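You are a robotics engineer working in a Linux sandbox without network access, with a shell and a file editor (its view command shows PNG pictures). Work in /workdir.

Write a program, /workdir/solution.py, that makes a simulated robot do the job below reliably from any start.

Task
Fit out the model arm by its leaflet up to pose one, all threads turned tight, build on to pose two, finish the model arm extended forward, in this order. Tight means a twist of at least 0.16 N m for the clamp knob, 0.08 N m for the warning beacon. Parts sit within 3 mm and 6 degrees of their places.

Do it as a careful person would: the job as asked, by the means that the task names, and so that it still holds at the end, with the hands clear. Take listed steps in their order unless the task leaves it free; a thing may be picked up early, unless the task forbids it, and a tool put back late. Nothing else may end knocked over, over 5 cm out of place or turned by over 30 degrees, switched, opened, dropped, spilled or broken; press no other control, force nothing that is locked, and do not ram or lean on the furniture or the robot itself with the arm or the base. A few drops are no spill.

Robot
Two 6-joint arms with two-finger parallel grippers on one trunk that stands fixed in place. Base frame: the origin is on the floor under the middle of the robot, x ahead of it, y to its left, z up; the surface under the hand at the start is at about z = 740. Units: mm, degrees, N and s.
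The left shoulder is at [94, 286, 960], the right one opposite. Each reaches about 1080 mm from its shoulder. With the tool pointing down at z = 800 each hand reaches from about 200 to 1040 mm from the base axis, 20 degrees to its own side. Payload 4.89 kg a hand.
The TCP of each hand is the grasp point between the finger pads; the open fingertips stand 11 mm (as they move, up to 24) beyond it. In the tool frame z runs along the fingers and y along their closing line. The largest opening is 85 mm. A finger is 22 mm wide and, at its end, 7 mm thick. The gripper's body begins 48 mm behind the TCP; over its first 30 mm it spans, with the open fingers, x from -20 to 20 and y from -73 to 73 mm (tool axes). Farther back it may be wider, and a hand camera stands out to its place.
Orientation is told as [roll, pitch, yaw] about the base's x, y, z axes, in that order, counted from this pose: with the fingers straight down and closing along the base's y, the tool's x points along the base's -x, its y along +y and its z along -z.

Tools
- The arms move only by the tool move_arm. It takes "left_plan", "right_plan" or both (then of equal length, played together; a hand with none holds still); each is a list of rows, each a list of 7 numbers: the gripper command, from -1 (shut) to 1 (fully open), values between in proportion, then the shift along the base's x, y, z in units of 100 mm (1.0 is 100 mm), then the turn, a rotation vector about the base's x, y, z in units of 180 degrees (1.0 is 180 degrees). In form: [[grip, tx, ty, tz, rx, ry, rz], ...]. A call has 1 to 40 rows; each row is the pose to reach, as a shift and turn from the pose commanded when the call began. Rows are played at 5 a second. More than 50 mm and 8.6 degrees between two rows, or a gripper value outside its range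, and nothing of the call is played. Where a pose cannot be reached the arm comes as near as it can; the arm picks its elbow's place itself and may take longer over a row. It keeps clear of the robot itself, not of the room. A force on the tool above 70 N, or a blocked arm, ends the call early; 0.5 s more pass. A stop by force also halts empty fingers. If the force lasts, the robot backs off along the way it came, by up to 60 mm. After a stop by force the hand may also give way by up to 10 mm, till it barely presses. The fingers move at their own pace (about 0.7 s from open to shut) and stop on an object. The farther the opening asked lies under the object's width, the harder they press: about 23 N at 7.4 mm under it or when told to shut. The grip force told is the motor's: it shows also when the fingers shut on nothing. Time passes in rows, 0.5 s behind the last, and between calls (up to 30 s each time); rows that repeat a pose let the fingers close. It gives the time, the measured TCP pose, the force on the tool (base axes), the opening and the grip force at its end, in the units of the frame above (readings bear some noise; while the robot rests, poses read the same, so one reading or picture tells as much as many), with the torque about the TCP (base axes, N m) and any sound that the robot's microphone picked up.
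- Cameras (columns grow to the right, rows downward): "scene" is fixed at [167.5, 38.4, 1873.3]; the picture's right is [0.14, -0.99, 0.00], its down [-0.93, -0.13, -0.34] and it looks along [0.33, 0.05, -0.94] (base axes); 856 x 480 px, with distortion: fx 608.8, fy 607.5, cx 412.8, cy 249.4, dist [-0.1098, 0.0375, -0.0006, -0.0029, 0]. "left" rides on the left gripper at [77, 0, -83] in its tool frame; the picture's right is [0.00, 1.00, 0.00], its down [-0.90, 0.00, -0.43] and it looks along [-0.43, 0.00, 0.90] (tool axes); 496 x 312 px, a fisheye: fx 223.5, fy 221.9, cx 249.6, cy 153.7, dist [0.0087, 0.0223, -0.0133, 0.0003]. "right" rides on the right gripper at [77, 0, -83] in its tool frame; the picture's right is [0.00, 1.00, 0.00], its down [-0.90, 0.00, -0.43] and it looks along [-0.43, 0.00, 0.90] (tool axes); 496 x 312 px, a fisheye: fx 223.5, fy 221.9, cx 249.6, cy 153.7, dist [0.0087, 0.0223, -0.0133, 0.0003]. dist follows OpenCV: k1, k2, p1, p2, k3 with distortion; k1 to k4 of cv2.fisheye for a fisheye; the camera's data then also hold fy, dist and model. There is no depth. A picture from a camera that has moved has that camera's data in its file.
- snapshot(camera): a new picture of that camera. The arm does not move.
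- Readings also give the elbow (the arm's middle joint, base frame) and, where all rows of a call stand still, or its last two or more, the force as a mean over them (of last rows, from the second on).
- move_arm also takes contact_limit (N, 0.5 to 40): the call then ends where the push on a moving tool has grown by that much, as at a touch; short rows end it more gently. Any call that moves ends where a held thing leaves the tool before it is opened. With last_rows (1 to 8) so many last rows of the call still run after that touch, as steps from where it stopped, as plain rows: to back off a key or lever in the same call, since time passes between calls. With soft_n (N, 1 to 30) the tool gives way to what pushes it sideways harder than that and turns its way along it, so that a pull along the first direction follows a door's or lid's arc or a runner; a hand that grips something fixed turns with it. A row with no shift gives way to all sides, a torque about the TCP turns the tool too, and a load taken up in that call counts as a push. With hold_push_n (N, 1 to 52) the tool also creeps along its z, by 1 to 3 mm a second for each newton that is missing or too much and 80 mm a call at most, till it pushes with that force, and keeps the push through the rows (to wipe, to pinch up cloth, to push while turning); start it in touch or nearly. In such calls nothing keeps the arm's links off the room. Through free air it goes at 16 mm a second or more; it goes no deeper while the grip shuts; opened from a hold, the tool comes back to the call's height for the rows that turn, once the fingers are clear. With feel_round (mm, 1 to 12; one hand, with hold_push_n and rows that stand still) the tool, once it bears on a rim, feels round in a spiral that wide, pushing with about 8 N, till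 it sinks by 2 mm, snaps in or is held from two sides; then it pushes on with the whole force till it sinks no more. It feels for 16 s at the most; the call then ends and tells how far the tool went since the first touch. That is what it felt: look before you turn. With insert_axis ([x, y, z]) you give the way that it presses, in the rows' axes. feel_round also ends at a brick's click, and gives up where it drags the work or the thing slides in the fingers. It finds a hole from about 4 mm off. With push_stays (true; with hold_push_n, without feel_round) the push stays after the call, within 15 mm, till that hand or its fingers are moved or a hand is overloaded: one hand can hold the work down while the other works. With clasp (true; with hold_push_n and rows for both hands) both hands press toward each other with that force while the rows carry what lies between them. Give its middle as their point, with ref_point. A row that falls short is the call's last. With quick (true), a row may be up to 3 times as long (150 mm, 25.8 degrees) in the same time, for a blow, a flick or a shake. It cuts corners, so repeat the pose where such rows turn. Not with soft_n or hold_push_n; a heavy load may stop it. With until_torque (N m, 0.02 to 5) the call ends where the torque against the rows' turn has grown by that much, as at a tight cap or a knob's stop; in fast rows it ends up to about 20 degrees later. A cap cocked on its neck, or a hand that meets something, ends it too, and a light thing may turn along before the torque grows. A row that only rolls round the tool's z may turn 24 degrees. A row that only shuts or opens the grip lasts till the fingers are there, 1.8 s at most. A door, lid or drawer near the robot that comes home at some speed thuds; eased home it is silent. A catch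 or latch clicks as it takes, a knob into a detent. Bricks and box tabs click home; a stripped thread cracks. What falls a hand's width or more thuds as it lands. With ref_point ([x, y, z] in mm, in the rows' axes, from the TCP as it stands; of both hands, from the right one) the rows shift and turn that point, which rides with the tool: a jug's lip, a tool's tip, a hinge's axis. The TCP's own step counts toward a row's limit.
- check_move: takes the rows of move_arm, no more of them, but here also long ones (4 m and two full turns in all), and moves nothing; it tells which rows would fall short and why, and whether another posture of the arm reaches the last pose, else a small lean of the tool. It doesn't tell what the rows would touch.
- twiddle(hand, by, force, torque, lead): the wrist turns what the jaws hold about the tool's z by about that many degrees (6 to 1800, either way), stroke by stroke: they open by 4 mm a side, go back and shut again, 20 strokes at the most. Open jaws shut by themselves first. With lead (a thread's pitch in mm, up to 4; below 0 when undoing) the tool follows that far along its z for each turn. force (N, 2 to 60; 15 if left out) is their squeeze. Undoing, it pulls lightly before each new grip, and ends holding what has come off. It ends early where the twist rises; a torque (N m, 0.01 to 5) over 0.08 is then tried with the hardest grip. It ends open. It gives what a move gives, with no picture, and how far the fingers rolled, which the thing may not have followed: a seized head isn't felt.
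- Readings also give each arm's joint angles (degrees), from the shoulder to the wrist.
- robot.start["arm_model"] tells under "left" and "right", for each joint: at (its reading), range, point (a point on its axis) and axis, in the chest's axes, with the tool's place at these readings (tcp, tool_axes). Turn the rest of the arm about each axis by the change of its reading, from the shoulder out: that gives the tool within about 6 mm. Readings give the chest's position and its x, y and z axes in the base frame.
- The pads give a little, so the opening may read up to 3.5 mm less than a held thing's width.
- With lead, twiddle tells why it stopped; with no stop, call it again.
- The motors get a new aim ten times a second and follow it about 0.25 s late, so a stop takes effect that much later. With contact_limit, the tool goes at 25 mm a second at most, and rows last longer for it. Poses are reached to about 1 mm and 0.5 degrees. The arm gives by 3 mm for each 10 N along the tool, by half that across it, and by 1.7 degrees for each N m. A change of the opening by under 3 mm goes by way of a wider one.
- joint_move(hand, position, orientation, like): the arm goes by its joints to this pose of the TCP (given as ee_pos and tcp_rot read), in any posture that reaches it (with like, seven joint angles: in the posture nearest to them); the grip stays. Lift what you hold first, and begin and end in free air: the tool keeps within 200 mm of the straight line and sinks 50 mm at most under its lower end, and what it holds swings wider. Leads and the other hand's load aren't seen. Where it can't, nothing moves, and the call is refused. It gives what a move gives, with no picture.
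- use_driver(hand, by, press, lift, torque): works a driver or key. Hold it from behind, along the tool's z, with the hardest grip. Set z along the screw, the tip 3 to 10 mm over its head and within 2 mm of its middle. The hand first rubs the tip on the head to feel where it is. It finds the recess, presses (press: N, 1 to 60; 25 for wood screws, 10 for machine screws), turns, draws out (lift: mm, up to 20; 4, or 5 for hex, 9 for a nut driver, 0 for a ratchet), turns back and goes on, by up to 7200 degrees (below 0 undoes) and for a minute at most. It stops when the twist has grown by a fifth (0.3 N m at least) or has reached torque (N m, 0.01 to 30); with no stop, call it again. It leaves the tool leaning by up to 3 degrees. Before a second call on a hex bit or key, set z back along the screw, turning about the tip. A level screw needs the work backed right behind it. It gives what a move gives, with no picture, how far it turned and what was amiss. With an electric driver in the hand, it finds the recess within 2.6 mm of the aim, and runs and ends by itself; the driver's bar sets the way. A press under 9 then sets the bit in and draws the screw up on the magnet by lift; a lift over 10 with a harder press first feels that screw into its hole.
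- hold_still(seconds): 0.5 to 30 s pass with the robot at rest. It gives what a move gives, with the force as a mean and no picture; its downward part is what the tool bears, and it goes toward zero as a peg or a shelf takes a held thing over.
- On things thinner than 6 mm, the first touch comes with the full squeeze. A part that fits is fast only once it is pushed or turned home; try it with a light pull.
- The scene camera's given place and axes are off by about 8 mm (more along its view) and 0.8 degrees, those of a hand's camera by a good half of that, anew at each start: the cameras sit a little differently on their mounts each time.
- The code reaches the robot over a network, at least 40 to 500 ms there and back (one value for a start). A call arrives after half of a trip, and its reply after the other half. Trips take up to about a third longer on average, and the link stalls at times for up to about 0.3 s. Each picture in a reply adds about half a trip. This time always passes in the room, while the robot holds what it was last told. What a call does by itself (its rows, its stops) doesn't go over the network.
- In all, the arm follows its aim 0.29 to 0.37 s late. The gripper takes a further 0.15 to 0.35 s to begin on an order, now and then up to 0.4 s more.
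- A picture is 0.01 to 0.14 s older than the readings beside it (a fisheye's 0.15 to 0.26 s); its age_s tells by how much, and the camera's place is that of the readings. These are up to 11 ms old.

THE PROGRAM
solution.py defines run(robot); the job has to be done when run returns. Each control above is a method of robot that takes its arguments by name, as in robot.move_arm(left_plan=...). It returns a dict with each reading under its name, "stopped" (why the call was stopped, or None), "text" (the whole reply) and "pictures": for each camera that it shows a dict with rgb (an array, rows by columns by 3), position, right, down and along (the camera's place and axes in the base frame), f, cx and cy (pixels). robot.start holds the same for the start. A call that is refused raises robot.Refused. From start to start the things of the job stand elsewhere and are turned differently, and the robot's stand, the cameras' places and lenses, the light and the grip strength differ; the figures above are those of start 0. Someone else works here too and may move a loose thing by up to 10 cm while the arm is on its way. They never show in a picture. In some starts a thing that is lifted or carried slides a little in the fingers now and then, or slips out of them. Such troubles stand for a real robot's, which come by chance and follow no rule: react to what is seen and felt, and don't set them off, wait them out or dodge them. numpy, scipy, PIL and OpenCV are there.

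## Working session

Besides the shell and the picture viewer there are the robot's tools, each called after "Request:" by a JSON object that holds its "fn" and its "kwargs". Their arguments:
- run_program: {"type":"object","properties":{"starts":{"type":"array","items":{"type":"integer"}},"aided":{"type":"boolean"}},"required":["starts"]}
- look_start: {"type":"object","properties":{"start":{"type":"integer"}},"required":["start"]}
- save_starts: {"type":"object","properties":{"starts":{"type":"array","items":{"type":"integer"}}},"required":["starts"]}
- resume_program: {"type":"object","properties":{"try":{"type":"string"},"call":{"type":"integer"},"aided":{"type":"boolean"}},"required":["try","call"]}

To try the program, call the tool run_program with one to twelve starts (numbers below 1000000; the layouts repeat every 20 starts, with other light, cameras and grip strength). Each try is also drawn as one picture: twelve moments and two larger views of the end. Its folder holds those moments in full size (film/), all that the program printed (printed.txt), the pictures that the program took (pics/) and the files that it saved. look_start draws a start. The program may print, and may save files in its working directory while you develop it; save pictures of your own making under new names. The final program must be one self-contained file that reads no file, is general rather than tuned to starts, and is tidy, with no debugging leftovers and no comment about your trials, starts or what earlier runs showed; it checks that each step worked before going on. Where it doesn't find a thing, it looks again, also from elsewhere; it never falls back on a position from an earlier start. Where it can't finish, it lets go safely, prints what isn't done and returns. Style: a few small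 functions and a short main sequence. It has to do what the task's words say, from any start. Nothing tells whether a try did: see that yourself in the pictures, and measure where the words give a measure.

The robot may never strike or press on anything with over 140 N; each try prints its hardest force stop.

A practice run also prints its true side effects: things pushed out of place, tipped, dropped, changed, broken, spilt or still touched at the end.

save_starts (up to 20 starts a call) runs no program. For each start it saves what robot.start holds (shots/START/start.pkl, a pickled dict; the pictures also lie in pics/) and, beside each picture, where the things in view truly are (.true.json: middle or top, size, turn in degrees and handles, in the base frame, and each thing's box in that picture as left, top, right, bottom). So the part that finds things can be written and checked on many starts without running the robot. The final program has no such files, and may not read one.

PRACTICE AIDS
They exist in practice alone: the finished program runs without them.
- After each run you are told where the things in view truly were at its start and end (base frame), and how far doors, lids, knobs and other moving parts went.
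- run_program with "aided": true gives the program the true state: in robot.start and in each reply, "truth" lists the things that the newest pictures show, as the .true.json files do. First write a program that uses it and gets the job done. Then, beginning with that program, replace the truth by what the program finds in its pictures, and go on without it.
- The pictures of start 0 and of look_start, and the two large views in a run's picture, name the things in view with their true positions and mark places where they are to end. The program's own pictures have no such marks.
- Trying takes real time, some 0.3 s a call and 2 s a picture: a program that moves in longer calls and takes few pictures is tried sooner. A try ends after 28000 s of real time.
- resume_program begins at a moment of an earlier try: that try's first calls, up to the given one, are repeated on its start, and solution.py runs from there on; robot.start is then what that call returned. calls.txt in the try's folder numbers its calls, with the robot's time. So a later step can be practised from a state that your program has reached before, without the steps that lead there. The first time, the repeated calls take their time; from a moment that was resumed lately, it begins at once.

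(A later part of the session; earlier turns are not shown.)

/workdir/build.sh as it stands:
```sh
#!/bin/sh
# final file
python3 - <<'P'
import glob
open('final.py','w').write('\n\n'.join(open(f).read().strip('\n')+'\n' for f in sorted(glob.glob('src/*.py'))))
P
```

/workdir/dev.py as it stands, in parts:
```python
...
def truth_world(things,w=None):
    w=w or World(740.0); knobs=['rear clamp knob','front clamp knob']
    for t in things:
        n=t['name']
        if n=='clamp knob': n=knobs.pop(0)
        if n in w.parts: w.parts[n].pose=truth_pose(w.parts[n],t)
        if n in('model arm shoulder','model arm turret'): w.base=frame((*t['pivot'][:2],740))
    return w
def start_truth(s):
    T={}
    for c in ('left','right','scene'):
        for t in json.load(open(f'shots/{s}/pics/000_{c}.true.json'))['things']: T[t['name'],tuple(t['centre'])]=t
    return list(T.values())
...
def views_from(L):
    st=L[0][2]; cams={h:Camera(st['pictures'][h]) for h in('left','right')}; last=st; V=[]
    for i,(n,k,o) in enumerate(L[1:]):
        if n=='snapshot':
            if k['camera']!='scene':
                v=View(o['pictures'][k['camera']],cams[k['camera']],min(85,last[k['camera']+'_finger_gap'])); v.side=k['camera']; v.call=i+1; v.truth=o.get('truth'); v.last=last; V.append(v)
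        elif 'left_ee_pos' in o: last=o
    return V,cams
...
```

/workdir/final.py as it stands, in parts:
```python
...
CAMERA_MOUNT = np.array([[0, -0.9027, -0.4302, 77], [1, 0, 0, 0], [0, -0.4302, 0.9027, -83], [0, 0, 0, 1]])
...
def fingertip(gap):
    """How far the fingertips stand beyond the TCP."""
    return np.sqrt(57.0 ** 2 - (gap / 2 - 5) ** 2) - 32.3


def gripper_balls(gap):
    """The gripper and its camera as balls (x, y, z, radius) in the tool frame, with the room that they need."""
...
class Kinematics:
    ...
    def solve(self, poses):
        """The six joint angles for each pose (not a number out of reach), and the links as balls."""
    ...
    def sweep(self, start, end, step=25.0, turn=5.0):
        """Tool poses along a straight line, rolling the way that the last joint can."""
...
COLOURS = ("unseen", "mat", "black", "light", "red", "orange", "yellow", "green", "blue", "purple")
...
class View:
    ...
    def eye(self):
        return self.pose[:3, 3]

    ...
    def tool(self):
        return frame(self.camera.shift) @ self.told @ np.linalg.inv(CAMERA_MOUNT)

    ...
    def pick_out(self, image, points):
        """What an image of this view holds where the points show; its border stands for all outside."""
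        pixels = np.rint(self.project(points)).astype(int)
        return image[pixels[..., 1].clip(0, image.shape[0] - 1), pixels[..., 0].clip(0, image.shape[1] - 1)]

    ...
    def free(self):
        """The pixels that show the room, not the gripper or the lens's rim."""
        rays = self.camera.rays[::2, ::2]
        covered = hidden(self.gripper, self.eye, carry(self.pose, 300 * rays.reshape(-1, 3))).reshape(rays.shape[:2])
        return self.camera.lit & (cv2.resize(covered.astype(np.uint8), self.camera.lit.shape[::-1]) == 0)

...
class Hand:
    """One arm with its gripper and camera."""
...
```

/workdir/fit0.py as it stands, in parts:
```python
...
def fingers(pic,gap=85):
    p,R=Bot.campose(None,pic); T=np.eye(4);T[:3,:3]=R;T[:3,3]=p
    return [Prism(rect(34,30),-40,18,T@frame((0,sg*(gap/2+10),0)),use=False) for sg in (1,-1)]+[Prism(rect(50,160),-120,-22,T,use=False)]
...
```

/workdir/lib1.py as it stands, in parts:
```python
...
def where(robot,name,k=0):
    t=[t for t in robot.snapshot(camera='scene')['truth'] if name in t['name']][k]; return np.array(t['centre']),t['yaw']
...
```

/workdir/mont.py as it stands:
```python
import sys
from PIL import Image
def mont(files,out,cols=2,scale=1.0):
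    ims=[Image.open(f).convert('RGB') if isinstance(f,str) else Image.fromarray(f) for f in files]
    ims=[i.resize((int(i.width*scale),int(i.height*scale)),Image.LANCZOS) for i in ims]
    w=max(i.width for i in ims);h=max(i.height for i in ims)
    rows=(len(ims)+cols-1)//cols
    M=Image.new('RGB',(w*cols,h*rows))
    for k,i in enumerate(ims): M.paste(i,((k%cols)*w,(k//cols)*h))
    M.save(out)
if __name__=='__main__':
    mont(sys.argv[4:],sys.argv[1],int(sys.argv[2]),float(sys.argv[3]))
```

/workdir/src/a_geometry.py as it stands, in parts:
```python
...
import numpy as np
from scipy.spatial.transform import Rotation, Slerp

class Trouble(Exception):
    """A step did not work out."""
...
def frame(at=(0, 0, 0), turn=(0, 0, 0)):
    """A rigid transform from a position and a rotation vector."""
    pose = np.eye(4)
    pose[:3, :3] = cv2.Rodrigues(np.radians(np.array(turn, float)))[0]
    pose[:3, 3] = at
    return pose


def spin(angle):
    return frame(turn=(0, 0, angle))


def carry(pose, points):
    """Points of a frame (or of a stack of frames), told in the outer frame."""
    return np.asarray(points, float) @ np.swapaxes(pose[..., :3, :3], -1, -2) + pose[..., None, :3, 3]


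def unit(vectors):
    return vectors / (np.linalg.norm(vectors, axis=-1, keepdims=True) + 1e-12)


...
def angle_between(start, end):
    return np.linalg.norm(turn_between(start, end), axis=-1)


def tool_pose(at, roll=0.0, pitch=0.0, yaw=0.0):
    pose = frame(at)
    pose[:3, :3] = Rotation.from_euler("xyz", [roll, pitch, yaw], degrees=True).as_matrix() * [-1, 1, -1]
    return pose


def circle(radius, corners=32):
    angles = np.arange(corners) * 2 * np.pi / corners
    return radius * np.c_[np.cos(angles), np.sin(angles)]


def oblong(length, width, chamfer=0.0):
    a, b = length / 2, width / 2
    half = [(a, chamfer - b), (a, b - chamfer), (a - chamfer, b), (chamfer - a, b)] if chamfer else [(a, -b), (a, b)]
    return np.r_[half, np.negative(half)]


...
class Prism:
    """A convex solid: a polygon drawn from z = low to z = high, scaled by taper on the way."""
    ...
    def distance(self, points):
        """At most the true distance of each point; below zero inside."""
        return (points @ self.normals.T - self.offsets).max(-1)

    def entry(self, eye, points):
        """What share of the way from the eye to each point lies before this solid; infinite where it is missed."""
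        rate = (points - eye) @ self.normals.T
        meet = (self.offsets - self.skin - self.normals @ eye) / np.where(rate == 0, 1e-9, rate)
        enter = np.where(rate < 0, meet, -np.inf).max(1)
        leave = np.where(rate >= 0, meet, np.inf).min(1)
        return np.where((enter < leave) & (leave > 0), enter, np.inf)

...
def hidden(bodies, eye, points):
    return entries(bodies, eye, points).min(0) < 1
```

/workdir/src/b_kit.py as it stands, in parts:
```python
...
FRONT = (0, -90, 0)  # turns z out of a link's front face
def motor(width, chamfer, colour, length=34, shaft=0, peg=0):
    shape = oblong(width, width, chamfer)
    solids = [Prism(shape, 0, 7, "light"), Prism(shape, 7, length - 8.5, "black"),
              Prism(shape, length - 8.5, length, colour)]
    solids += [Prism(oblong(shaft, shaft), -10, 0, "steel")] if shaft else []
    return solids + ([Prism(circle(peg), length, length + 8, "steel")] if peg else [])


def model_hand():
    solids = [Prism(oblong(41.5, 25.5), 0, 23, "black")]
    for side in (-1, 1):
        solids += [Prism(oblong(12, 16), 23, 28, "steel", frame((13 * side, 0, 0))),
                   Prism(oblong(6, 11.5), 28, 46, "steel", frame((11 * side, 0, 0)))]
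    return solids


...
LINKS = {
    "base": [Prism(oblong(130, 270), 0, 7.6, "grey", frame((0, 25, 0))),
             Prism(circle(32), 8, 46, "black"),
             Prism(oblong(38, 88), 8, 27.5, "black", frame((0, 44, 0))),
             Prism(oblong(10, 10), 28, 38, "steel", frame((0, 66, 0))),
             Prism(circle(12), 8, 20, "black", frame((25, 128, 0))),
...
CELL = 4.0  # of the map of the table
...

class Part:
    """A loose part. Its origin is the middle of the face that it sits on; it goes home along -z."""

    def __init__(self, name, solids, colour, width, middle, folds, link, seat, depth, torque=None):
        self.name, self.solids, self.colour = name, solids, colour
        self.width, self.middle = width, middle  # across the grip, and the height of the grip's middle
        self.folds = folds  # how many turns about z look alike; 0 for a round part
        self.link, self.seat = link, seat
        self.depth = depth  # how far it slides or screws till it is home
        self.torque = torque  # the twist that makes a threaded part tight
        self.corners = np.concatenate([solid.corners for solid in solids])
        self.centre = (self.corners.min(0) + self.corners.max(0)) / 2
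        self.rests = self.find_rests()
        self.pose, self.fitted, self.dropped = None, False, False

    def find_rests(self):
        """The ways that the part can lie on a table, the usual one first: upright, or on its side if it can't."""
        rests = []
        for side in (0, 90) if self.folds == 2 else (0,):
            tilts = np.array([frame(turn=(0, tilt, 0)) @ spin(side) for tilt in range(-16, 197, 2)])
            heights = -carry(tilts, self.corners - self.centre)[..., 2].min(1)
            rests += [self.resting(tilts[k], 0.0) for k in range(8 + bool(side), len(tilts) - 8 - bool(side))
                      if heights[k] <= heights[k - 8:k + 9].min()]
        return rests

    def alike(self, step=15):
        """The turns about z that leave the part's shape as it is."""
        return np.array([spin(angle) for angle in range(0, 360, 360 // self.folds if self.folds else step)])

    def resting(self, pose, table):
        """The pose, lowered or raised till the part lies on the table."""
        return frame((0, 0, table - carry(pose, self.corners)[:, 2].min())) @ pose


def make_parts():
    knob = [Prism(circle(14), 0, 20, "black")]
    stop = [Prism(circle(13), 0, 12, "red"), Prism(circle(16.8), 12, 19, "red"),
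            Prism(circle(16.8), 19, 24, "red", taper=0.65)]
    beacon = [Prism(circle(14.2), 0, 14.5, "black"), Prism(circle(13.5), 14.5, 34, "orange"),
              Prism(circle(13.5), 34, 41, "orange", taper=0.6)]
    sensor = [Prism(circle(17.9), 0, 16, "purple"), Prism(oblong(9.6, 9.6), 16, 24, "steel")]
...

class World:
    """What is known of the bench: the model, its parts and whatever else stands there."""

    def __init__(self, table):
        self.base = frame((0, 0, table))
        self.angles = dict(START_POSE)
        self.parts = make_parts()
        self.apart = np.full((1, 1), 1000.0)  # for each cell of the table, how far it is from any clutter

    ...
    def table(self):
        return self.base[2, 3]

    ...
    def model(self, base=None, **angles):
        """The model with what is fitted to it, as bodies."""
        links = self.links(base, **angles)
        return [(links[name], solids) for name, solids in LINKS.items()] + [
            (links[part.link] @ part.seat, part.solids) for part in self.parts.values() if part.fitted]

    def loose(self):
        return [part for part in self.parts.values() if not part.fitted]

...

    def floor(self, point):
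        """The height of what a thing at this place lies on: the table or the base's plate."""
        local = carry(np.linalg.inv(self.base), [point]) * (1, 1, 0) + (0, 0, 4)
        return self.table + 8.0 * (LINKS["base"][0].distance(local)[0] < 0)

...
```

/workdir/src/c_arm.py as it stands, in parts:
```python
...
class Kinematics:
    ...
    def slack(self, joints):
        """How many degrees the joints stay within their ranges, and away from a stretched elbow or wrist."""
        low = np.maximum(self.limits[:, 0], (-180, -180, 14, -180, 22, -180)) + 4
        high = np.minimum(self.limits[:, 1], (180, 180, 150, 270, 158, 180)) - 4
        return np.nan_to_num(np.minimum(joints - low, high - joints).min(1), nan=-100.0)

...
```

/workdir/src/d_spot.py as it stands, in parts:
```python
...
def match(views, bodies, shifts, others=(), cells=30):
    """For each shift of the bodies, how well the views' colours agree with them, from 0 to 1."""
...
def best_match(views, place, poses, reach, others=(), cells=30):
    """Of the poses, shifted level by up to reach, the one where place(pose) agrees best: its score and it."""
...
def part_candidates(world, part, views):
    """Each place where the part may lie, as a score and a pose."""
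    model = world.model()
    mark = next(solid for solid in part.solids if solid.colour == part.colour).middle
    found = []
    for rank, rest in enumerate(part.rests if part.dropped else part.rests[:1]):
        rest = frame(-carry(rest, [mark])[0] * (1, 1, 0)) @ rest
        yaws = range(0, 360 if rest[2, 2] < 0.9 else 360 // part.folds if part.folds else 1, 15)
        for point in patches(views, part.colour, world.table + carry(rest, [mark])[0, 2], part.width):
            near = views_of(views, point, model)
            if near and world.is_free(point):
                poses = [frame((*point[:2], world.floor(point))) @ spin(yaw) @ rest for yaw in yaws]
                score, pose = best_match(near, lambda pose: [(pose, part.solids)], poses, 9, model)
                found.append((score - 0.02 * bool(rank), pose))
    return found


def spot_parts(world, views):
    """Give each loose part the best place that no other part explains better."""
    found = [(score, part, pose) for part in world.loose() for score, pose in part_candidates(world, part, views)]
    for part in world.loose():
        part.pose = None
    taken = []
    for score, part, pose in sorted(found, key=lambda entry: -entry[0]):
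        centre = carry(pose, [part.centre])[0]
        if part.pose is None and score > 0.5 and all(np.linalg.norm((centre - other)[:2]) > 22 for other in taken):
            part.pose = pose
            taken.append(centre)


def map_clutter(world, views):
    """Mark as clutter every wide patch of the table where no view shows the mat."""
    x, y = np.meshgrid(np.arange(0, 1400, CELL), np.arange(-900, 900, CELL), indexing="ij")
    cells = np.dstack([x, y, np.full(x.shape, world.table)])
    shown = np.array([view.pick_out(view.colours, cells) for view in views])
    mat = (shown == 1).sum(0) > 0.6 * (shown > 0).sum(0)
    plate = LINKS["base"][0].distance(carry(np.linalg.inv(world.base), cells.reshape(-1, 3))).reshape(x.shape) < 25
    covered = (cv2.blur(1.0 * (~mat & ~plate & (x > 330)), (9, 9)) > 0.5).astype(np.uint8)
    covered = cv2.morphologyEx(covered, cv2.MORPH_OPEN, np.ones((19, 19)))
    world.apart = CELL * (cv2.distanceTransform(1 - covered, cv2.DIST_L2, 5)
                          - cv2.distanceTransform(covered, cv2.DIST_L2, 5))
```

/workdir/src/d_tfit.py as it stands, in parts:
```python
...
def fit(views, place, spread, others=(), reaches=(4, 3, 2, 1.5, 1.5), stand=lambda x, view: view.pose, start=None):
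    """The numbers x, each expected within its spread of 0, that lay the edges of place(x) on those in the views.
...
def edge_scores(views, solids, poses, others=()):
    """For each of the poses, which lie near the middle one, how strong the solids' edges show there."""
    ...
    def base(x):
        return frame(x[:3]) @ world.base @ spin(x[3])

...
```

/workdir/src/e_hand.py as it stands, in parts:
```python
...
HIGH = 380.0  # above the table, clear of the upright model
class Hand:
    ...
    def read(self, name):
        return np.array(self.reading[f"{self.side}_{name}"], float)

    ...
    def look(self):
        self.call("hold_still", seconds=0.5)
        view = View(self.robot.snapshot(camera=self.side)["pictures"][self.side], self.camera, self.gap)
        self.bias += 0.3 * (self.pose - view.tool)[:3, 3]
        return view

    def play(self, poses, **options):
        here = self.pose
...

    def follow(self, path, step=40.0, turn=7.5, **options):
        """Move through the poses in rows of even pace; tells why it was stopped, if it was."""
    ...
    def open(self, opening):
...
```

View /workdir/v/a.png

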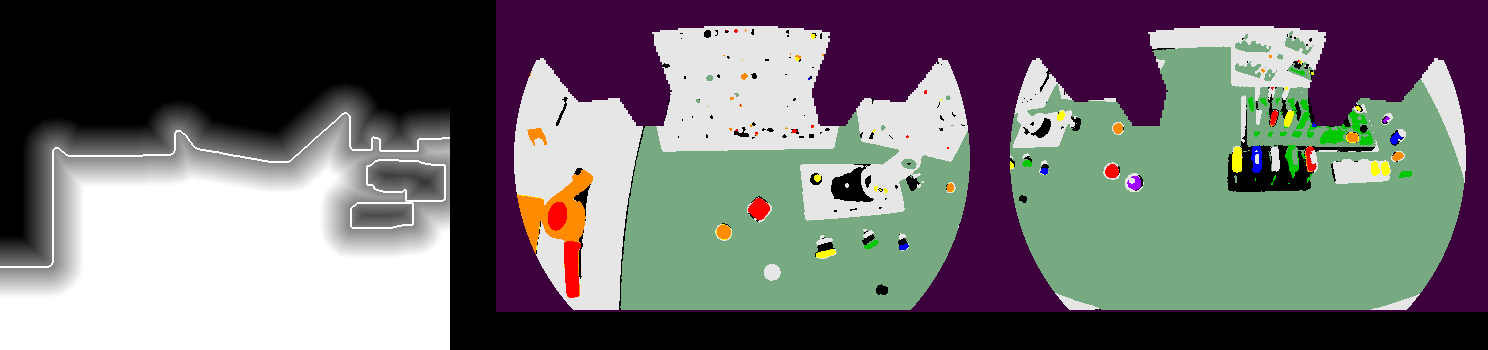

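```bash
cd /workdir; python3 - <<'E'
b=open('src/b_kit.py').read()
old=b[b.index('class Part:'):b.index('class World:')]
new='''class Part:
    """A loose part. Its origin is the middle of the face that it sits on; it goes home along -z."""

    def __init__(self, name, solids, colour, middle, folds, link, seat, depth, torque=None, tilts=(0, 90, 180)):
        self.name, self.solids, self.colour = name, solids, colour
        self.middle = middle  # the height at which it is gripped
        self.folds = folds  # how many turns about z look alike; 0 if all do
        self.link, self.seat = link, seat
        self.depth = depth  # how far it slides or screws till it is home
        self.torque = torque  # the twist that makes a threaded part tight
        self.corners = np.concatenate([solid.corners for solid in solids])
        self.centre = (self.corners.min(0) + self.corners.max(0)) / 2
        self.round = len(solids[0].corners) > 16
        # The ways that it can lie on a table, the usual one first.
        turns = [frame(turn=(0, tilt, 0)) for tilt in tilts] + [frame(turn=(90, 0, 0))] * (folds == 2)
        self.rests = [self.resting(turn, 0.0) for turn in turns]
        self.pose, self.fitted, self.dropped = None, False, False

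    def width(self, direction=(0, 1, 0)):
        return np.ptp(self.corners @ np.transpose(direction), axis=0)

    def alike(self):
        """The turns about z that leave the part's shape as it is."""
        return np.array([spin(angle) for angle in range(0, 360, 360 // self.folds if self.folds else 15)])

    def foot(self, pose):
        return carry(pose, self.corners)[:, 2].min()

    def resting(self, pose, floor):
        """The pose, lowered or raised till the part lies on the floor."""
        return frame((0, 0, floor - self.foot(pose))) @ pose


def make_parts():
    knob = [Prism(circle(14), 0, 20, "black")]
    stop = [Prism(circle(13), 0, 12, "red"), Prism(circle(16.8), 12, 19, "red"),
            Prism(circle(16.8), 19, 24, "red", taper=0.65)]
    beacon = [Prism(circle(14.2), 0, 14.5, "black"), Prism(circle(13.5), 14.5, 34, "orange"),
              Prism(circle(13.5), 34, 41, "orange", taper=0.6)]
    sensor = [Prism(circle(17.9), 0, 16, "purple"), Prism(oblong(9.6, 9.6), 16, 24, "steel")]
    lying = (90, 180, 0)
    parts = [
        Part("rear clamp knob", knob, "black", 14, 0, "base", frame((-46, 138, 8)), 12, torque=0.22),
        Part("front clamp knob", knob, "black", 14, 0, "base", frame((-46, -88, 8)), 12, torque=0.22),
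        Part("red motor", motor(35, 4, "red", 36), "red", 18, 4, "base", frame((0, 66, 28)), 10),
        Part("stop button", stop, "red", 15, 0, "base", frame((43, -72, 20)), 8, tilts=(0, 75, 180)),
        Part("warning beacon", beacon, "orange", 13, 0, "base", frame((25, 128, 20)), 10, torque=0.13),
        Part("yellow motor", motor(35, 4, "yellow", shaft=10.2, peg=5), "yellow", 17, 4,
             "waist", frame((-34, 0, 90), FRONT), 10, tilts=lying),
        Part("white encoder", [Prism(circle(16), 0, 14.5, "light")], "light", 8, 0,
             "waist", frame((-68, 0, 90), FRONT), 8),
        Part("green motor", motor(28, 3.2, "green", shaft=8.2, peg=5), "green", 17, 4,
             "shoulder", frame((-15, 0, 90), FRONT), 10, tilts=lying),
        Part("orange encoder", [Prism(circle(13), 0, 14.5, "orange")], "orange", 8, 0,
             "shoulder", frame((-49, 0, 90), FRONT), 8),
        Part("blue motor", motor(20, 2.5, "blue", shaft=6.3), "blue", 17, 4,
             "elbow", frame((6, 0, 85), FRONT), 10, tilts=lying),
        Part("force sensor", sensor, "purple", 8, 4, "wrist", frame((15, 0, 30)), 8, tilts=(0, 90, 150, 180)),
        Part("model hand", model_hand(), "black", 12, 2, "wrist", frame((15, 0, 46)), 8),
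    ]
    return {part.name: part for part in parts}


'''
b=b.replace(old,new)
b=b.replace('''    def floor(self, point):''','''    def free_spot(self, part):
        """A roomy place on the table in front of the model."""
        spots = carry(self.base, [(x, y, 0) for x in range(-280, -130, 20) for y in range(-200, 201, 20)])
        others = [other.pose[:3, 3] for other in self.loose() if other is not part and other.pose is not None]
        apart = np.linalg.norm(spots[:, None] - [*others, self.base[:3, 3]], axis=2).min(1)
        return spots[np.argmax(np.minimum(apart, 130) - 0.1 * np.linalg.norm(spots - spots.mean(0), axis=1))]

    def floor(self, point):''')
open('src/b_kit.py','w').write(b)
s=open('src/d_spot.py').read()
s=s.replace("part.width):","part.width()):")
old=s[s.index('def spot_parts('):]
new='''def spot_parts(world, views):
    """Share the places out among the loose parts so that all agree best; a part that doesn't show gets none."""
    parts, places, offers = world.loose(), [], {}
    found = [(score, index, pose) for index, part in enumerate(parts)
             for score, pose in part_candidates(world, part, views) if score > 0.55]
    for score, index, pose in sorted(found, key=lambda entry: -entry[0]):
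        centre = carry(pose, [parts[index].centre])[0, :2]
        place = next((k for k, other in enumerate(places) if np.linalg.norm(centre - other) < 22), len(places))
        places += [centre] * (place == len(places))
        offers.setdefault((index, place), (score, pose))
    gains = np.zeros((len(parts), len(places) + len(parts)))
    for pair, (score, _) in offers.items():
        gains[pair] = score - 0.55
    for index, place in zip(*linear_sum_assignment(gains, maximize=True)):
        parts[index].pose = offers.get((index, place), (0, None))[1]


def map_clutter(world, views):
    """Mark as clutter every wide patch of the table where the views don't show the mat."""
    x, y = np.meshgrid(np.arange(0, 1400, CELL), np.arange(-900, 900, CELL), indexing="ij")
    cells = np.c_[x.ravel(), y.ravel(), np.full(x.size, world.table)]
    shown = np.array([view.pick_out(view.colours, cells) * ~hidden(world.model(), view.eye, cells) for view in views])
    mat = (shown == COLOURS.index("mat")).sum(0) > 0.6 * (shown > 0).sum(0)
    plate = LINKS["base"][0].distance(carry(np.linalg.inv(world.base), cells)) < 25
    covered = (cv2.blur(1.0 * (~mat & ~plate).reshape(x.shape) * (x > 330), (9, 9)) > 0.5).astype(np.uint8)
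    covered = cv2.morphologyEx(covered, cv2.MORPH_OPEN, np.ones((19, 19)))
    world.apart = CELL * (cv2.distanceTransform(1 - covered, cv2.DIST_L2, 5)
                          - cv2.distanceTransform(covered, cv2.DIST_L2, 5))
'''
open('src/d_spot.py','w').write(s.replace(old,new))
g=open('src/a_geometry.py').read().replace("from scipy.spatial.transform","from scipy.optimize import linear_sum_assignment\nfrom scipy.spatial.transform")
g=g.replace('''def unit(vectors):''','''def shifted(poses, offsets):
    """The poses, moved by the offsets without turning."""
    offsets = np.asarray(offsets, float)
    moves = np.zeros(offsets.shape[:-1] + (4, 4))
    moves[..., :3, 3] = offsets
    return poses + moves


def backed(poses, distance):
    """Tool poses, drawn back along the fingers."""
    return poses @ frame((0, 0, -distance))


def unit(vectors):''')
open('src/a_geometry.py','w').write(g)

t=open('src/d_tfit.py').read()
t+='''

def measure_loose(world, part, view, reach):
    """Measure a loose part that lies within reach of where it is thought to; tells whether it is there."""
    others = world.model()
    turning = part.folds or abs(part.pose[2, 2]) < 0.9
    centre = frame(carry(part.pose, [part.centre])[0])

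    def placed(x):
        pose = frame((*x[:2], 0)) @ centre @ spin(x[2]) @ np.linalg.inv(centre) @ part.pose @ frame(turn=(0, x[3], 0))
        return part.resting(pose, world.floor(centre[:3, 3]))

    yaws = range(-45, 45, 6) if turning and reach > 3 else [0]
    score, part.pose = best_match([view], lambda pose: [(pose, part.solids)],
                                  [placed((0, 0, yaw, 0)) for yaw in yaws], reach, others) if reach else (1, part.pose)
    centre = frame(carry(part.pose, [part.centre])[0])
    spread = (3, 3, 8 if turning else 1e-3, 5 if part.dropped and abs(part.pose[2, 2]) < 0.9 else 1e-3)
    x, share = fit([view], lambda x: [(placed(x), part.solids)], spread, others)
    part.pose = placed(x)
    score = match([view], [(part.pose, part.solids)], np.zeros((1, 3)), others)[0]
    return score > 0.62 and share > 0.4


def measure_held(part, grip, view):
    """Where a held part is in the tool frame now: it may have slid or turned between the pads."""
    pivot = frame(carry(grip, [(0, 0, part.middle)])[0])

    def held(x):
        return pivot @ frame((x[0], x[3], x[1]), (0, x[2], 0)) @ np.linalg.inv(pivot) @ grip @ spin(x[4])

    spread = (1.0, 1.0, 1.0, 0.3, 3 if part.round and part.folds else 1e-3)
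    x, share = fit([view], lambda x: [(view.tool @ held(x), part.solids)], spread)
    return held(x)


def measure_joints(world, views, moved=()):
    """Measure the model's joint angles; those that were moved may be far from where they are thought to be."""
    for joint in moved:
        angles = world.angles[joint] + np.arange(-20, 20.1)
        poses = np.array([world.links(**{joint: angle})[joint] for angle in angles])
        before = world.model()[:list(LINKS).index(joint)]
        world.angles[joint] = angles[edge_scores(views, LINKS[joint], poses, before).argmax()]

    def angles(x):
        return {name: angle + change for (name, angle), change in zip(world.angles.items(), x)}

    x, share = fit(views, lambda x: world.model(**angles(x))[1:], [4] * 4, world.model()[:1])
    world.angles = angles(x)
    return share


def measure_seated(world, part, views):
    """How far the part stands off its seat; None if it isn't there."""
    seat, others = world.seat(part), world.model()
    heights = np.arange(-3, part.depth + 4.0)
    poses = np.array([seat @ frame((0, 0, height)) for height in heights])
    height = heights[edge_scores(views, part.solids, poses, others).argmax()]
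    x, share = fit(views, lambda x: [(seat @ frame(x + (0, 0, height)), part.solids)], (0.5, 0.5, 3), others)
    return x[2] + height if share > 0.4 else None
'''
open('src/d_tfit.py','w').write(t)

h=open('src/e_hand.py').read()
h+='''
    def room(self, poses, gap, bodies, load=()):
        """For each pose, the room round each ball of the arm and of its load, and the slack of its joints."""
        joints, links = self.arm.solve(poses)
        balls = np.r_[gripper_balls(gap), np.reshape(load, (-1, 4))]
        placed = np.dstack([carry(poses, balls[:, :3]), np.tile(balls[:, 3], (len(poses), 1))])
        return self.world.room(np.concatenate([placed, links], 1), bodies), self.arm.slack(joints)

    def route(self, end):
        """A clear path to the pose: straight, or over and in front of what is in the way; None if there is none."""
        start, bodies = self.pose, self.world.bodies(but=self.held)
        load = [(*carry(self.grip, [solid.middle])[0], 0.8 * solid.radius) for solid in self.held.solids] if self.held else ()
        ends = np.array([start, end])
        margins = self.room(ends, self.gap, bodies, load)[0].min(1) - 1
        ways = [[]]
        for height, front in itertools.product((0, 110, 180, 260, HIGH), (1000, -150, -260)):
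            raised = shifted(ends, np.maximum(self.world.table + height - ends[:, 2, 3], 0)[:, None] * (0, 0, 1))
            drawn = shifted(raised, np.minimum(self.world.base[0, 3] + front - ends[:, 0, 3], 0)[:, None] * (1, 0, 0))
            ways += [[*drawn], [raised[0], *drawn, raised[1]]]
        ways.sort(key=lambda way: np.linalg.norm(np.diff(np.array([start, *way, end])[:, :3, 3], axis=0), axis=1).sum())
        for way in ways:
            path = np.concatenate([self.arm.sweep(a, b) for a, b in itertools.pairwise([start, *way, end])])
            room, slack = self.room(path, self.gap, bodies, load)
            from_ends = np.linalg.norm(path[:, None, :3, 3] - ends[:, :3, 3], axis=2)
            if slack.min() > -2 and (room.min(1) > np.minimum((margins + 0.05 * from_ends).min(1), 14)).all():
                return path
        return None

    def travel(self, end):
        path = self.route(end)
        if path is None:
            raise Trouble(f"the {self.side} hand has no clear way")
        self.go(path)

    def go(self, path, **options):
        """Follow a path that should be free."""
        stopped = self.follow(path, **options)
        if stopped or np.linalg.norm((self.pose - path[-1])[:3, 3]) > 4:
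            raise Trouble(f"the {self.side} hand was held up: {stopped or 'out of reach'}")

    def settle(self, pose):
        """Make up for the last half millimetre."""
        for _ in range(3):
            if np.linalg.norm((self.pose - pose)[:3, 3]) < 0.6 and angle_between(self.pose, pose) < 0.5:
                return
            self.play(shifted(pose, 0.3 * (self.pose - pose)[:3, 3])[None])

    def park(self):
        self.travel(tool_pose((430, 500 * self.arm.sign, self.world.table + HIGH)))

    def look_at(self, target, pitch, yaw=0, distance=210):
        """A view of the target, from as near to that direction as is clear."""
        choices = sorted(itertools.product(range(-60, 21, 10), range(-90, 91, 15), (0, 40, 90, 150)),
                         key=lambda c: abs(c[0] - pitch) + 0.5 * abs(c[1] - yaw) + 0.3 * c[2])[:200]
        poses = np.array([tool_pose(target, 0, c[0], c[1]) for c in choices])
        sights = unit(CAMERA_MOUNT[:3, 2] - 0.15 * CAMERA_MOUNT[:3, 1]) * [[distance + c[2]] for c in choices]
        poses = poses @ shifted(np.eye(4), -sights - CAMERA_MOUNT[:3, 3])
        room, slack = self.room(poses, self.gap, self.world.bodies(but=self.held))
        for pose in poses[(room.min(1) > 20) & (slack > 5)][:6]:
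            path = self.route(pose)
            if path is not None:
                self.go(path)
                return self.look()
        raise Trouble(f"the {self.side} hand finds no place to look from")
'''
open('src/e_hand.py','w').write(h)
E
cat > src/f_plan.py <<'E'
# ---------------------------------------------------------------- choosing grips

SPARE = 14.0  # how much wider than a thing the fingers open to take it
APPROACH = 70.0  # from how far back they come


def grasps(part):
    """Tool poses that grip the part where it lies, across its axis, with the fingertips just off the table."""
    middle = carry(part.pose, [(0, 0, part.middle)])[0]
    height = max(middle[2] - 9, part.foot(part.pose) + 2.5)
    poses = []
    for turn in range(0, 360, 15 if part.round else 90):
        closing = spin(turn)[:3, 1]
        x, y, z = part.pose[:3, :3] @ closing
        for lean in range(-55, 56, 5) if abs(z) < 0.13 else ():
            aside = np.clip(lean / 4, -9, 9)
            pose = tool_pose((*middle[:2], height + (11 - abs(aside)) * abs(np.sin(np.radians(lean)))),
                             0, lean, np.degrees(np.arctan2(-x, y)))
            poses.append(pose @ frame((-aside, 0, -fingertip(part.width(closing)))))
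    return np.array(poses).reshape(-1, 4, 4)


def strain(hand, paths, gap, bodies):
    """For each row of tool poses, a cost that grows near things and near joint limits; infinite if it is blocked."""
    costs = np.full(len(paths), np.inf)
    poses = paths.reshape(-1, 4, 4)
    slack = hand.arm.slack(hand.arm.solve(poses)[0]).reshape(paths.shape[:2]).min(1)
    if (slack > 0).any():
        room = hand.room(paths[slack > 0].reshape(-1, 4, 4), gap, bodies)[0].reshape((slack > 0).sum(), paths.shape[1], -1)
        tight = np.square(np.maximum(12 - room.min(1), 0)).sum(1) / 100
        costs[slack > 0] = np.where(room.min((1, 2)) > 0.5, tight, np.inf)
    return costs + np.maximum(20 - slack, 0) / 5


def awkwardness(poses):
    """A cost that favours a tool that points down, with its camera towards the robot."""
    return 12 * (1 + poses[..., 2, 2]) + 1.5 * (1 - poses[..., 1, 1])


def delivery_costs(hand, part, ends, ways_out, gap):
    """The cost of bringing the part in to each tool pose along its way out, and of turning a thread there."""
    costs = np.full(len(ends), np.inf)
    usable = np.flatnonzero(ends[:, 2, 2] < (-0.98 if part.torque and part.fitted is None else -0.3))
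    if len(usable):
        paths = np.stack([shifted(ends[usable], ways_out[usable] * out) for out in (0, 15, 35, 60)], 1)
        _, first, same = np.unique(paths[:, 0].round(1).reshape(-1, 16) + 0.0, True, True, axis=0)
        costs[usable] = strain(hand, paths[first], gap, hand.world.bodies(but=part))[same]
    return costs + awkwardness(ends)
E
echo
```

```text
(no output)
```

```bash
cd /workdir; cat > src/f_plan.py <<'E'
# ---------------------------------------------------------------- choosing grips

SPARE = 14.0  # how much wider than a thing the fingers open to take it
LOOSE = 9.0  # and to leave it
APPROACH = 70.0  # from how far they come in a straight line
STROKE = 150  # of the wrist on a thread


def grasps(part):
    """Tool poses that grip the part where it lies, across its axis, with the fingertips just off the table."""
    middle = carry(part.pose, [(0, 0, part.middle)])[0]
    height = max(middle[2] - 9, part.foot(part.pose) + 2.5)
    poses = []
    for turn in range(0, 360, 15 if part.round else 90):
        closing = spin(turn)[:3, 1]
        x, y, z = part.pose[:3, :3] @ closing
        for lean in range(-55, 56, 5) if abs(z) < 0.13 else ():
            aside = np.clip(lean / 4, -9, 9)
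            tip = (*middle[:2], height + (11 - abs(aside)) * abs(np.sin(np.radians(lean))))
            pose = tool_pose(tip, 0, lean, np.degrees(np.arctan2(-x, y)))
            poses.append(pose @ frame((aside, 0, -fingertip(part.width(closing)))))
    return np.array(poses).reshape(-1, 4, 4)


def strain(hand, paths, gap, bodies):
    """For each row of tool poses, a cost that grows near things and near joint limits; infinite if it is blocked."""
    slack = hand.arm.slack(hand.arm.solve(paths.reshape(-1, 4, 4))[0]).reshape(paths.shape[:2]).min(1)
    costs = np.where(slack > 0, np.maximum(20 - slack, 0) / 5, np.inf)
    reached = np.flatnonzero(slack > 0)
    if len(reached):
        room = hand.room(paths[reached].reshape(-1, 4, 4), gap, bodies)[0].reshape(len(reached), paths.shape[1], -1)
        costs[reached] += np.square(np.maximum(14 - room.min(1), 0)).sum(1) / 150
        costs[reached[room.min((1, 2)) < 0.5]] = np.inf
    return costs


def awkwardness(poses):
    """A cost that favours a tool that points down, with its camera towards the robot."""
    return 10 * (1 + poses[..., 2, 2]) + 1 - poses[..., 1, 1]


def approaches(tools):
    return np.stack([backed(tools, distance) for distance in (0, 20, 45, APPROACH)], 1)


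def deliveries(tools, way_out, threaded):
    """The poses that each tool pose is reached through along the way out, and turned through on a thread."""
    poses = [shifted(tools, way_out * distance) for distance in (0, 15, 40, APPROACH)]
    if threaded:
        poses += [shifted(tools, way_out * height) @ spin(angle) for angle in range(0, STROKE + 16, 15) for height in (0, 10)]
    return np.stack(poses, 1)


def choose_grip(hands, part, goals, way_out, threaded=False):
    """The best hand and grip to bring the part to one of the goals, with that goal's index; None if none will do."""
    tools, bodies = grasps(part), hands[0].world.bodies(but=part)
    grips = np.linalg.inv(tools) @ part.pose
    ends = goals @ np.linalg.inv(grips)[:, None]
    widths = part.width(grips[:, 1, :3]).round(-1)
    best, choice = np.inf, None
    for hand, width in itertools.product(hands, set(widths)):
        alike = np.flatnonzero(widths == width)
        width = part.width(grips[alike[0], 1, :3])
        taking = np.full(len(tools), np.inf)
        taking[alike] = strain(hand, approaches(tools[alike]), width + SPARE, bodies) + awkwardness(tools[alike])
        usable = np.isfinite(taking)[:, None] & (ends[..., 2, 2] < (-0.999 if threaded else -0.3))
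        if not usable.any():
            continue
        _, first, same = np.unique(ends[usable].round(1) + 0.0, return_index=True, return_inverse=True, axis=0)
        paths = deliveries(ends[usable][first], way_out, threaded)
        costs = strain(hand, paths, width + (SPARE if threaded else LOOSE), bodies)[same] + awkwardness(ends[usable])
        grasp, goal = np.nonzero(usable)
        costs += taking[grasp] - hand.arm.sign * (part.pose[1, 3] + goals[0, 1, 3]) / 600
        if costs.min() < best:
            best, choice = costs.min(), (hand, grips[grasp[costs.argmin()]], goal[costs.argmin()])
    return choice


# To turn a joint: the link that is held, its middle along the hinge, distances along it, its thickness and its width.
HOLDS = {"waist": ("shoulder", -5, (45, 55), 20, 46.5), "shoulder": ("shoulder", -5, (55, 65), 20, 45.5),
         "elbow": ("elbow", 15, (45, 55), 17.4, 37), "wrist": ("wrist", 15, (29, 32), None, 36)}


def choose_hold(hands, joint, angle):
    """The best hand and grip to turn a joint to the angle, with the link's width there; None if none will do.

    The fingers close on the link's narrow sides, so that they can twist it without levering on the joints below.
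    """
    world = hands[0].world
    link, middle, distances, thickness, breadth = HOLDS[joint]
    stages = [{joint: stage} for stage in np.linspace(world.angles[joint], angle, 5)]
    best, choice = np.inf, None
    for hand, skew in itertools.product(hands, (0, -25, 25, -35, 35, -45, 45)):
        width = np.dot(abs(spin(skew)[1, :2]), (thickness, breadth)) if thickness else breadth
        holds = np.array([spin(skew) @ tool_pose((0, 0, distance), 0, lean - 90) @ spin(flip)
                          for distance in distances for lean in (0, 10, 20, 35) for flip in (0, 180)])
        holds = shifted(backed(holds, fingertip(width) - 15), (middle, 0, 0))
        costs = np.full(len(holds), abs(skew) / 12 if thickness else 0.0)
        for stage in stages:
            tools = world.links(**stage)[link] @ holds
            paths = approaches(tools) if stage in (stages[0], stages[-1]) else tools[:, None]
            costs += (strain(hand, paths, width + SPARE, world.bodies(**stage)) + 0.3 * awkwardness(tools)) / len(stages)
        if costs.min() < best:
            best, choice = costs.min(), (hand, holds[costs.argmin()], width)
    return choice
E
./build.sh; cat >> dev.py <<'E'
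class FakeRobot:
    def __init__(s,start): s.start=start
def rpy_of(T): return Rotation.from_matrix(T[:3,:3]*[-1,1,-1]).as_euler('xyz',degrees=True).round()
ORDER=["rear clamp knob","front clamp knob","red motor","stop button","warning beacon",("waist",0),"yellow motor","white encoder",("shoulder",60),"green motor","orange encoder",("elbow",60),"blue motor",("wrist",-30),"force sensor","model hand"]
E
cat > t.py <<'E'
from dev import *
import sys
L=load(13); V,cams=views_from(L); S=[v for v in V if v.tool[2,3]>1110]; w=truth_world(start_truth(0)); map_clutter(w,S)
H=[Hand(FakeRobot(L[0][2]),s,w) for s in('left','right')]
for st in ORDER:
    t=time.time()
    if isinstance(st,str):
        p=w.parts[st]; seat=w.seat(p); goals=seat@p.alike(); c=choose_grip(H,p,goals,seat[:3,2],bool(p.torque))
        if c:
            h,g,k=c; A=p.pose@np.linalg.inv(g); B=goals[k]@np.linalg.inv(g); b=w.bodies(but=p); wd=p.width(g[1,:3])
            print(st,h.side,rpy_of(A),rpy_of(B),g[:3,3],'room',h.room(deliveries(B[None],seat[:3,2],p.torque)[0],wd+LOOSE,b)[0].min().round(1),round(time.time()-t,1))
        else: print(st,None)
        p.fitted=True
    else:
        c=choose_hold(H,*st)
        if c:
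            h,g,wd=c; A=w.links()[HOLDS[st[0]][0]]@g; w.angles[st[0]]=st[1]; B=w.links()[HOLDS[st[0]][0]]@g
            print(st,h.side,g[:3,2],g[:3,0],g[:3,3],round(wd),A[:3,2],B[:3,2],'room',h.room(approaches(B[None])[0],wd+SPARE,w.bodies())[0].min().round(1),round(time.time()-t,1))
        else: print(st,None)
        w.angles[st[0]]=st[1]
E
python3 t.py
```

```text
rear clamp knob None
front clamp knob left [ 0.  0. -2.] [  0.   0. 105.] [ 0.    0.   28.98] room 2.4 0.3
red motor left [  0. -15. -41.] [  0. -15. -90.] [ 6.57 -0.   33.82] room 9.5 0.1
stop button right [-0. 15.  5.] [-0. 15. -0.] [-5.79  0.   31.07] room 7.8 0.7
warning beacon None
('waist', 0) right [ 0.85  0.4  -0.34] [-0.31 -0.14 -0.94] [-10.08  -2.37  57.04] 51 [ 0.94 -0.08 -0.34] [ 0.85  0.4  -0.34] room 4.6 0.3
yellow motor left [  0. -10.   8.] [  0. -10.  -0.] [-15.55  -0.    18.85] room 2.7 0.1
white encoder left [-0. 45.  2.] [ 21. -43. -15.] [-11.77   0.    26.4 ] room 2.1 0.3
('shoulder', 60) left [ 0.85 -0.4  -0.34] [-0.31  0.14 -0.94] [-10.22   2.44  67.1 ] 50 [ 0.85 -0.4  -0.34] [ 0.85  0.1  -0.51] room 4.5 0.3
green motor left [  0. -25.  22.] [-32. -21.  13.] [-12.11   0.    24.83] room 0.5 0.1
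orange encoder right [ -0.  40. -38.] [-23. -48.  17.] [-11.43  -0.    27.04] room 1.9 0.5
('elbow', 60) left [ 0.82 -0.57 -0.  ] [ 0. -0.  1.] [ 8.73  4.39 55.  ] 40 [ 0.82 -0.29 -0.5 ] [ 0.82  0.29 -0.5 ] room 4.3 0.2
blue motor None
('wrist', -30) right [ 0.7  -0.7  -0.17] [ 0.12 -0.12  0.98] [ 9.29  5.71 33.42] 36 [ 0.7   0.5  -0.52] [ 0.7   0.17 -0.7 ] room 3.7 0.2
force sensor right [ 0. 45. -9.] [  0. -45.  90.] [-11.77   0.    25.99] room 4.1 0.2
model hand right [  0.  55. -75.] [  0. -35.  90.] [-12.8    0.    25.14] room 7.2 0.1
```

```bash
cd /workdir; cat > t2.py <<'E'
from dev import *
L=load(13); V,cams=views_from(L); S=[v for v in V if v.tool[2,3]>1110]; w=truth_world(start_truth(0)); map_clutter(w,S)
H=[Hand(FakeRobot(L[0][2]),s,w) for s in('left','right')]
h=H[0]
for n in ('rear clamp knob','warning beacon'):
    p=w.parts[n]; T=grasps(p); T=T[T[:,2,2]<-.999]
    print(n,strain(h,approaches(T),42,w.bodies(but=p)))
    G=w.seat(p)@p.alike()@np.linalg.inv(np.linalg.inv(T[0])@p.pose); r,s=h.room(G,42,w.bodies(but=p)); print([rpy_of(g)[2] for g in G[:2]],r.min(1).round(),r.argmin(1),s.round())
w.angles.update(waist=0,shoulder=60,elbow=60)
for p in list(w.parts.values())[:9]: p.fitted=True
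p=w.parts['blue motor']; T=grasps(p)
for h in H: print(strain(h,approaches(T),34,w.bodies(but=p)))
r,s=h.room(T[:12],34,w.bodies(but=p)); print(r.min(1),r.argmin(1))
for k in range(4):
    G=w.seat(p)@p.alike()[k]@np.linalg.inv(np.linalg.inv(T[:23:2])@p.pose); r,s=h.room(G,29,w.bodies(but=p)); print(G[:,2,2].min(),r.min(1).round(1),r.argmin(1),s.round())
print(len(gripper_balls(30)))
E
python3 t2.py
```

```text
rear clamp knob [inf inf inf inf inf inf inf inf inf inf inf inf inf inf inf inf inf inf inf inf inf inf inf inf]
[np.float64(0.0), np.float64(15.0)] [6. 6. 6. 6. 6. 6. 6. 4. 1. 6. 6. 6. 6. 6. 6. 6. 6. 6. 6. 6. 6. 6. 6. 6.] [6 6 6 6 6 6 6 4 4 6 6 6 6 6 6 6 6 6 6 6 6 6 6 6] [37. 37. 37. 37. 37. 37. 37. 37. 37. 34. 19.  4. -7.  8. 23. 37. 37. 37. 37. 37. 37. 37. 37. 37.]
warning beacon [  inf 10.37  8.62  8.62  8.61  8.61  8.62  8.61  8.61  8.62  8.61  8.61  8.74  8.75  8.62  8.62  8.61  8.61  8.62  8.61  8.61  8.62  9.59 12.59]
[np.float64(-0.0), np.float64(15.0)] [  9.   9.   9.   9.  -4. -10.  -2.   9.   9.   9.   9.   9.   9.   9.   9.   9.   9.   9.   9.   9.   9.   9.   9.   9.] [37 21 12 12  4  4  4 37 37 37 46 37 37 34 37 37 37 37 12 37 37 37  9 37] [50. 50. 50. 50. 50. 50. 50. 50. 48. 33. 18.  3. -6.  9. 24. 39. 50. 50. 50. 50. 50. 50. 50. 50.]
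[  inf   inf   inf  5.34  5.29  5.4   5.71  6.28  7.12  8.27  9.83 11.9   9.83  9.48   inf   inf   inf   inf   inf   inf   inf   inf   inf   inf   inf   inf   inf   inf
   inf   inf   inf   inf   inf   inf   inf   inf   inf   inf  6.66  5.71  5.4   5.29  5.34   inf   inf   inf]
[  inf   inf  6.47  5.27  5.29  5.4   5.71  6.28  7.12  8.27  9.83 11.9   9.83  9.48   inf   inf   inf   inf   inf   inf   inf   inf   inf   inf   inf   inf   inf   inf
   inf   inf   inf   inf   inf   inf   inf   inf   inf   inf  7.86  6.9   6.61  6.57  6.66  7.57   inf   inf]
[-18.13  -6.09   2.05   2.11   2.17   2.22   2.26   2.29   2.32   2.34   2.35   2.36] [ 4  4 18 18 18 18 18 18 18 18 18  6]
-0.8627299156628211 [ -0.6  -0.7  -0.7  -0.7  -0.7  -0.7  -1.4  -2.2  -3.5  -5.3 -39.6 -77.8] [ 9  9  9  9 10 10 24 24 24 24 56 56] [31. 31. 33. 36. 40. 36. 34. 32. 32. 33. 23. -6.]
-0.4980973490458726 [   0.7  -15.1  -26.5  -27.9  -33.2  -32.1  -35.  -100.1 -100.1 -100.1 -100.1 -100.1] [ 3  3  3  3  3  0 55 64 64 64 64 64] [  -3.   -4.   -2.    4.   10.   17.   -1. -100. -100. -100. -100. -100.]
0.49673176489215404 [-186.6 -191.9 -191.6 -193.8 -207.3 -213.3 -213.3 -207.3 -198.  -213.9 -222.  -228. ] [58 58 58 56 56 56 56 56 63 63 63 63] [ -12.  -14. -100. -100. -100. -100. -100. -100. -100. -100. -100. -100.]
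0.28678821817552297 [-164.1 -176.8 -183.2 -180.3 -164.1 -132.2 -115.4 -123.8 -127.9 -140.5 -165.3 -184.7] [58 58 58 58 58 58 58 58 58 58 56 56] [ -12.  -15.  -18.  -22.  -28.  -36.   -8.    6. -100. -100. -100. -100.]
56
```

```bash
cd /workdir; sed -i 's/(180, 180, 150, 270, 158, 180)/(180, 180, 160, 270, 158, 180)/' src/c_arm.py
sed -i 's/"orange", 13, 0, "base"/"orange", 21, 0, "base"/; s/"yellow", 17, 4/"yellow", 24, 4/; s/"green", 17, 4/"green", 24, 4/; s/"blue", 17, 4/"blue", 24, 4/' src/b_kit.py; ./build.sh; python3 t.py;  cat > t2.py <<'E'
from dev import *
L=load(13); V,cams=views_from(L); S=[v for v in V if v.tool[2,3]>1110]; w=truth_world(start_truth(0)); map_clutter(w,S)
H=[Hand(FakeRobot(L[0][2]),s,w) for s in('left','right')]
for h in H:
  for ang in(0,60):
    w.angles.update(waist=0,shoulder=ang)
    holds=np.array([shifted(backed(tool_pose((0,0,55),0,lean-90),fingertip(46)-15),(-5,0,0)) for lean in(0,10,20,35,50)])
    T=w.links()['shoulder']@holds; r,s=h.room(T,60,w.bodies()); print(r.min(1),r.argmin(1),s,h.arm.solve(T)[0][3])
E
python3 t2.py
```

```text
rear clamp knob left [0. 0. 4.] [ 0.  0. 15.] [ 0.    0.   28.99] room 5.1 0.5
front clamp knob left [ 0.  0. -2.] [  0.   0. 105.] [ 0.    0.   28.98] room 2.4 0.4
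red motor left [  0. -15. -41.] [  0. -15. -90.] [ 6.57 -0.   33.82] room 9.5 0.1
stop button right [-0. 15.  5.] [-0. 15. -0.] [-5.79  0.   31.07] room 7.8 0.7
warning beacon None
('waist', 0) right [ 0.85  0.4  -0.34] [-0.31 -0.14 -0.94] [-10.08  -2.37  57.04] 51 [ 0.94 -0.08 -0.34] [ 0.85  0.4  -0.34] room 4.6 0.4
yellow motor left [  0. -10.   8.] [  0. -10.  -0.] [-22.44   0.    20.07] room 9.7 0.1
white encoder left [-0. 45.  2.] [  0. -45.  -0.] [-11.77   0.    26.4 ] room 2.1 0.3
('shoulder', 60) left [ 0.85 -0.4  -0.34] [-0.31  0.14 -0.94] [-10.22   2.44  67.1 ] 50 [ 0.85 -0.4  -0.34] [ 0.85  0.1  -0.51] room 4.5 0.3
green motor left [  0. -15.  22.] [-31. -13.   8.] [-21.28   0.    23.32] room 8.7 0.1
orange encoder right [ -0.  40. -38.] [-23. -48.  17.] [-11.43  -0.    27.04] room 1.9 0.3
('elbow', 60) left [ 0.82 -0.57 -0.  ] [ 0. -0.  1.] [ 8.73  4.39 55.  ] 40 [ 0.82 -0.29 -0.5 ] [ 0.82  0.29 -0.5 ] room 4.3 0.2
blue motor left [  0. -10.  12.] [30. -9. -5.] [-22.18   0.    22.72] room 0.9 0.1
('wrist', -30) right [ 0.7  -0.7  -0.17] [ 0.12 -0.12  0.98] [ 9.29  5.71 33.42] 36 [ 0.7   0.5  -0.52] [ 0.7   0.17 -0.7 ] room 3.7 0.2
force sensor right [ 0. 45. -9.] [  0. -45.  90.] [-11.77   0.    25.99] room 4.1 0.2
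model hand right [  0.  55. -75.] [  0. -35.  90.] [-12.8    0.    25.14] room 7.2 0.1
[-57.06 -11.15   3.76   3.62   3.83] [58 58 28 28 28] [ 6.35 18.93 33.39 37.24 40.9 ] [ 20.15  36.22 118.76 208.26 106.39  11.88]
[-67.5  -45.1  -20.38   3.62   3.83] [58 58 58 28 53] [ 8.85 19.32 13.62  1.71 -2.43] [ 36.31  56.06  96.23 204.21 152.29 -29.94]
[-57.06 -13.05   3.76   3.62   3.83] [58 58 28 28 28] [18.74 19.85 22.96 30.38 39.55] [ 42.53  49.68  85.84 181.98 123.62  27.75]
[-67.5  -45.27 -22.93   3.62   3.83] [58 58 58 28 53] [21.92 28.06 30.17 35.52 43.17] [ 29.29  56.53 100.63 230.48  88.14  64.13]
```

```bash
cd /workdir; cat > t2.py <<'E'
from dev import *
L=load(13); V,cams=views_from(L); S=[v for v in V if v.tool[2,3]>1110]; w=truth_world(start_truth(0)); map_clutter(w,S)
H=[Hand(FakeRobot(L[0][2]),s,w) for s in('left','right')]
h=H[0]
for p in list(w.parts.values())[:4]: p.fitted=True
p=w.parts['warning beacon']; T=grasps(p); T=T[T[:,2,2]<-.999]
G=w.seat(p)@p.alike()@np.linalg.inv(np.linalg.inv(T[0])@p.pose); r,s=h.room(G,42,w.bodies(but=p)); print(r.min(1).round(),r.argmin(1))
print(gripper_balls(42)[[0,4,24,25,26,27,28,29,30]])
w.angles.update(waist=0,shoulder=60,elbow=60)
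for p in list(w.parts.values())[:9]: p.fitted=True
p=w.parts['blue motor']; T=grasps(p)
G=w.seat(p)@np.linalg.inv(np.linalg.inv(T[:23])@p.pose); r,s=h.room(G,29,w.bodies(but=p)); print(r.min(1).round(1),r.argmin(1),s.round())
E
python3 t2.py
```

```text
[  0.   7.  14.  14.  -4. -10.  -1.  12.   8.   1.  -2.  -2.   0.   7.  14.  14.  14.  14.  14.  14.   8.   1.  -2.  -2.] [28 28 21 12  4  4  4  4 53 53 53 53 53 53 34 37 37 37 12 37 28 28 28 28]
[[   0.      0.   -112.     48.  ]
 [  82.      0.    -95.     31.  ]
 [  -5.    -28.      0.41    9.  ]
 [  -5.    -28.     -9.59    9.  ]
 [   5.    -28.      0.41    9.  ]
 [   5.    -28.     -9.59    9.  ]
 [   0.    -36.    -24.59   19.  ]
 [   0.    -48.67  -52.     24.  ]
 [   0.    -30.    -70.     26.  ]]
[   5.4    3.6    1.9    0.3   -0.7   -0.7   -0.7   -0.7   -0.2    0.9    2.3    2.9    3.4    4.     3.4    2.8 -100.1 -100.1 -100.1 -100.1 -100.1 -100.1 -100.1] [ 9  9  9  9  9  9  9  9  9  9  9 10 10 24 24 24 64 64 64 64 64 64 64] [  15.   16.   17.   19.   21.   23.   26.   28.   31.   34.   37.   36.   30.   23.   15.    4. -100. -100. -100. -100. -100. -100. -100.]
```

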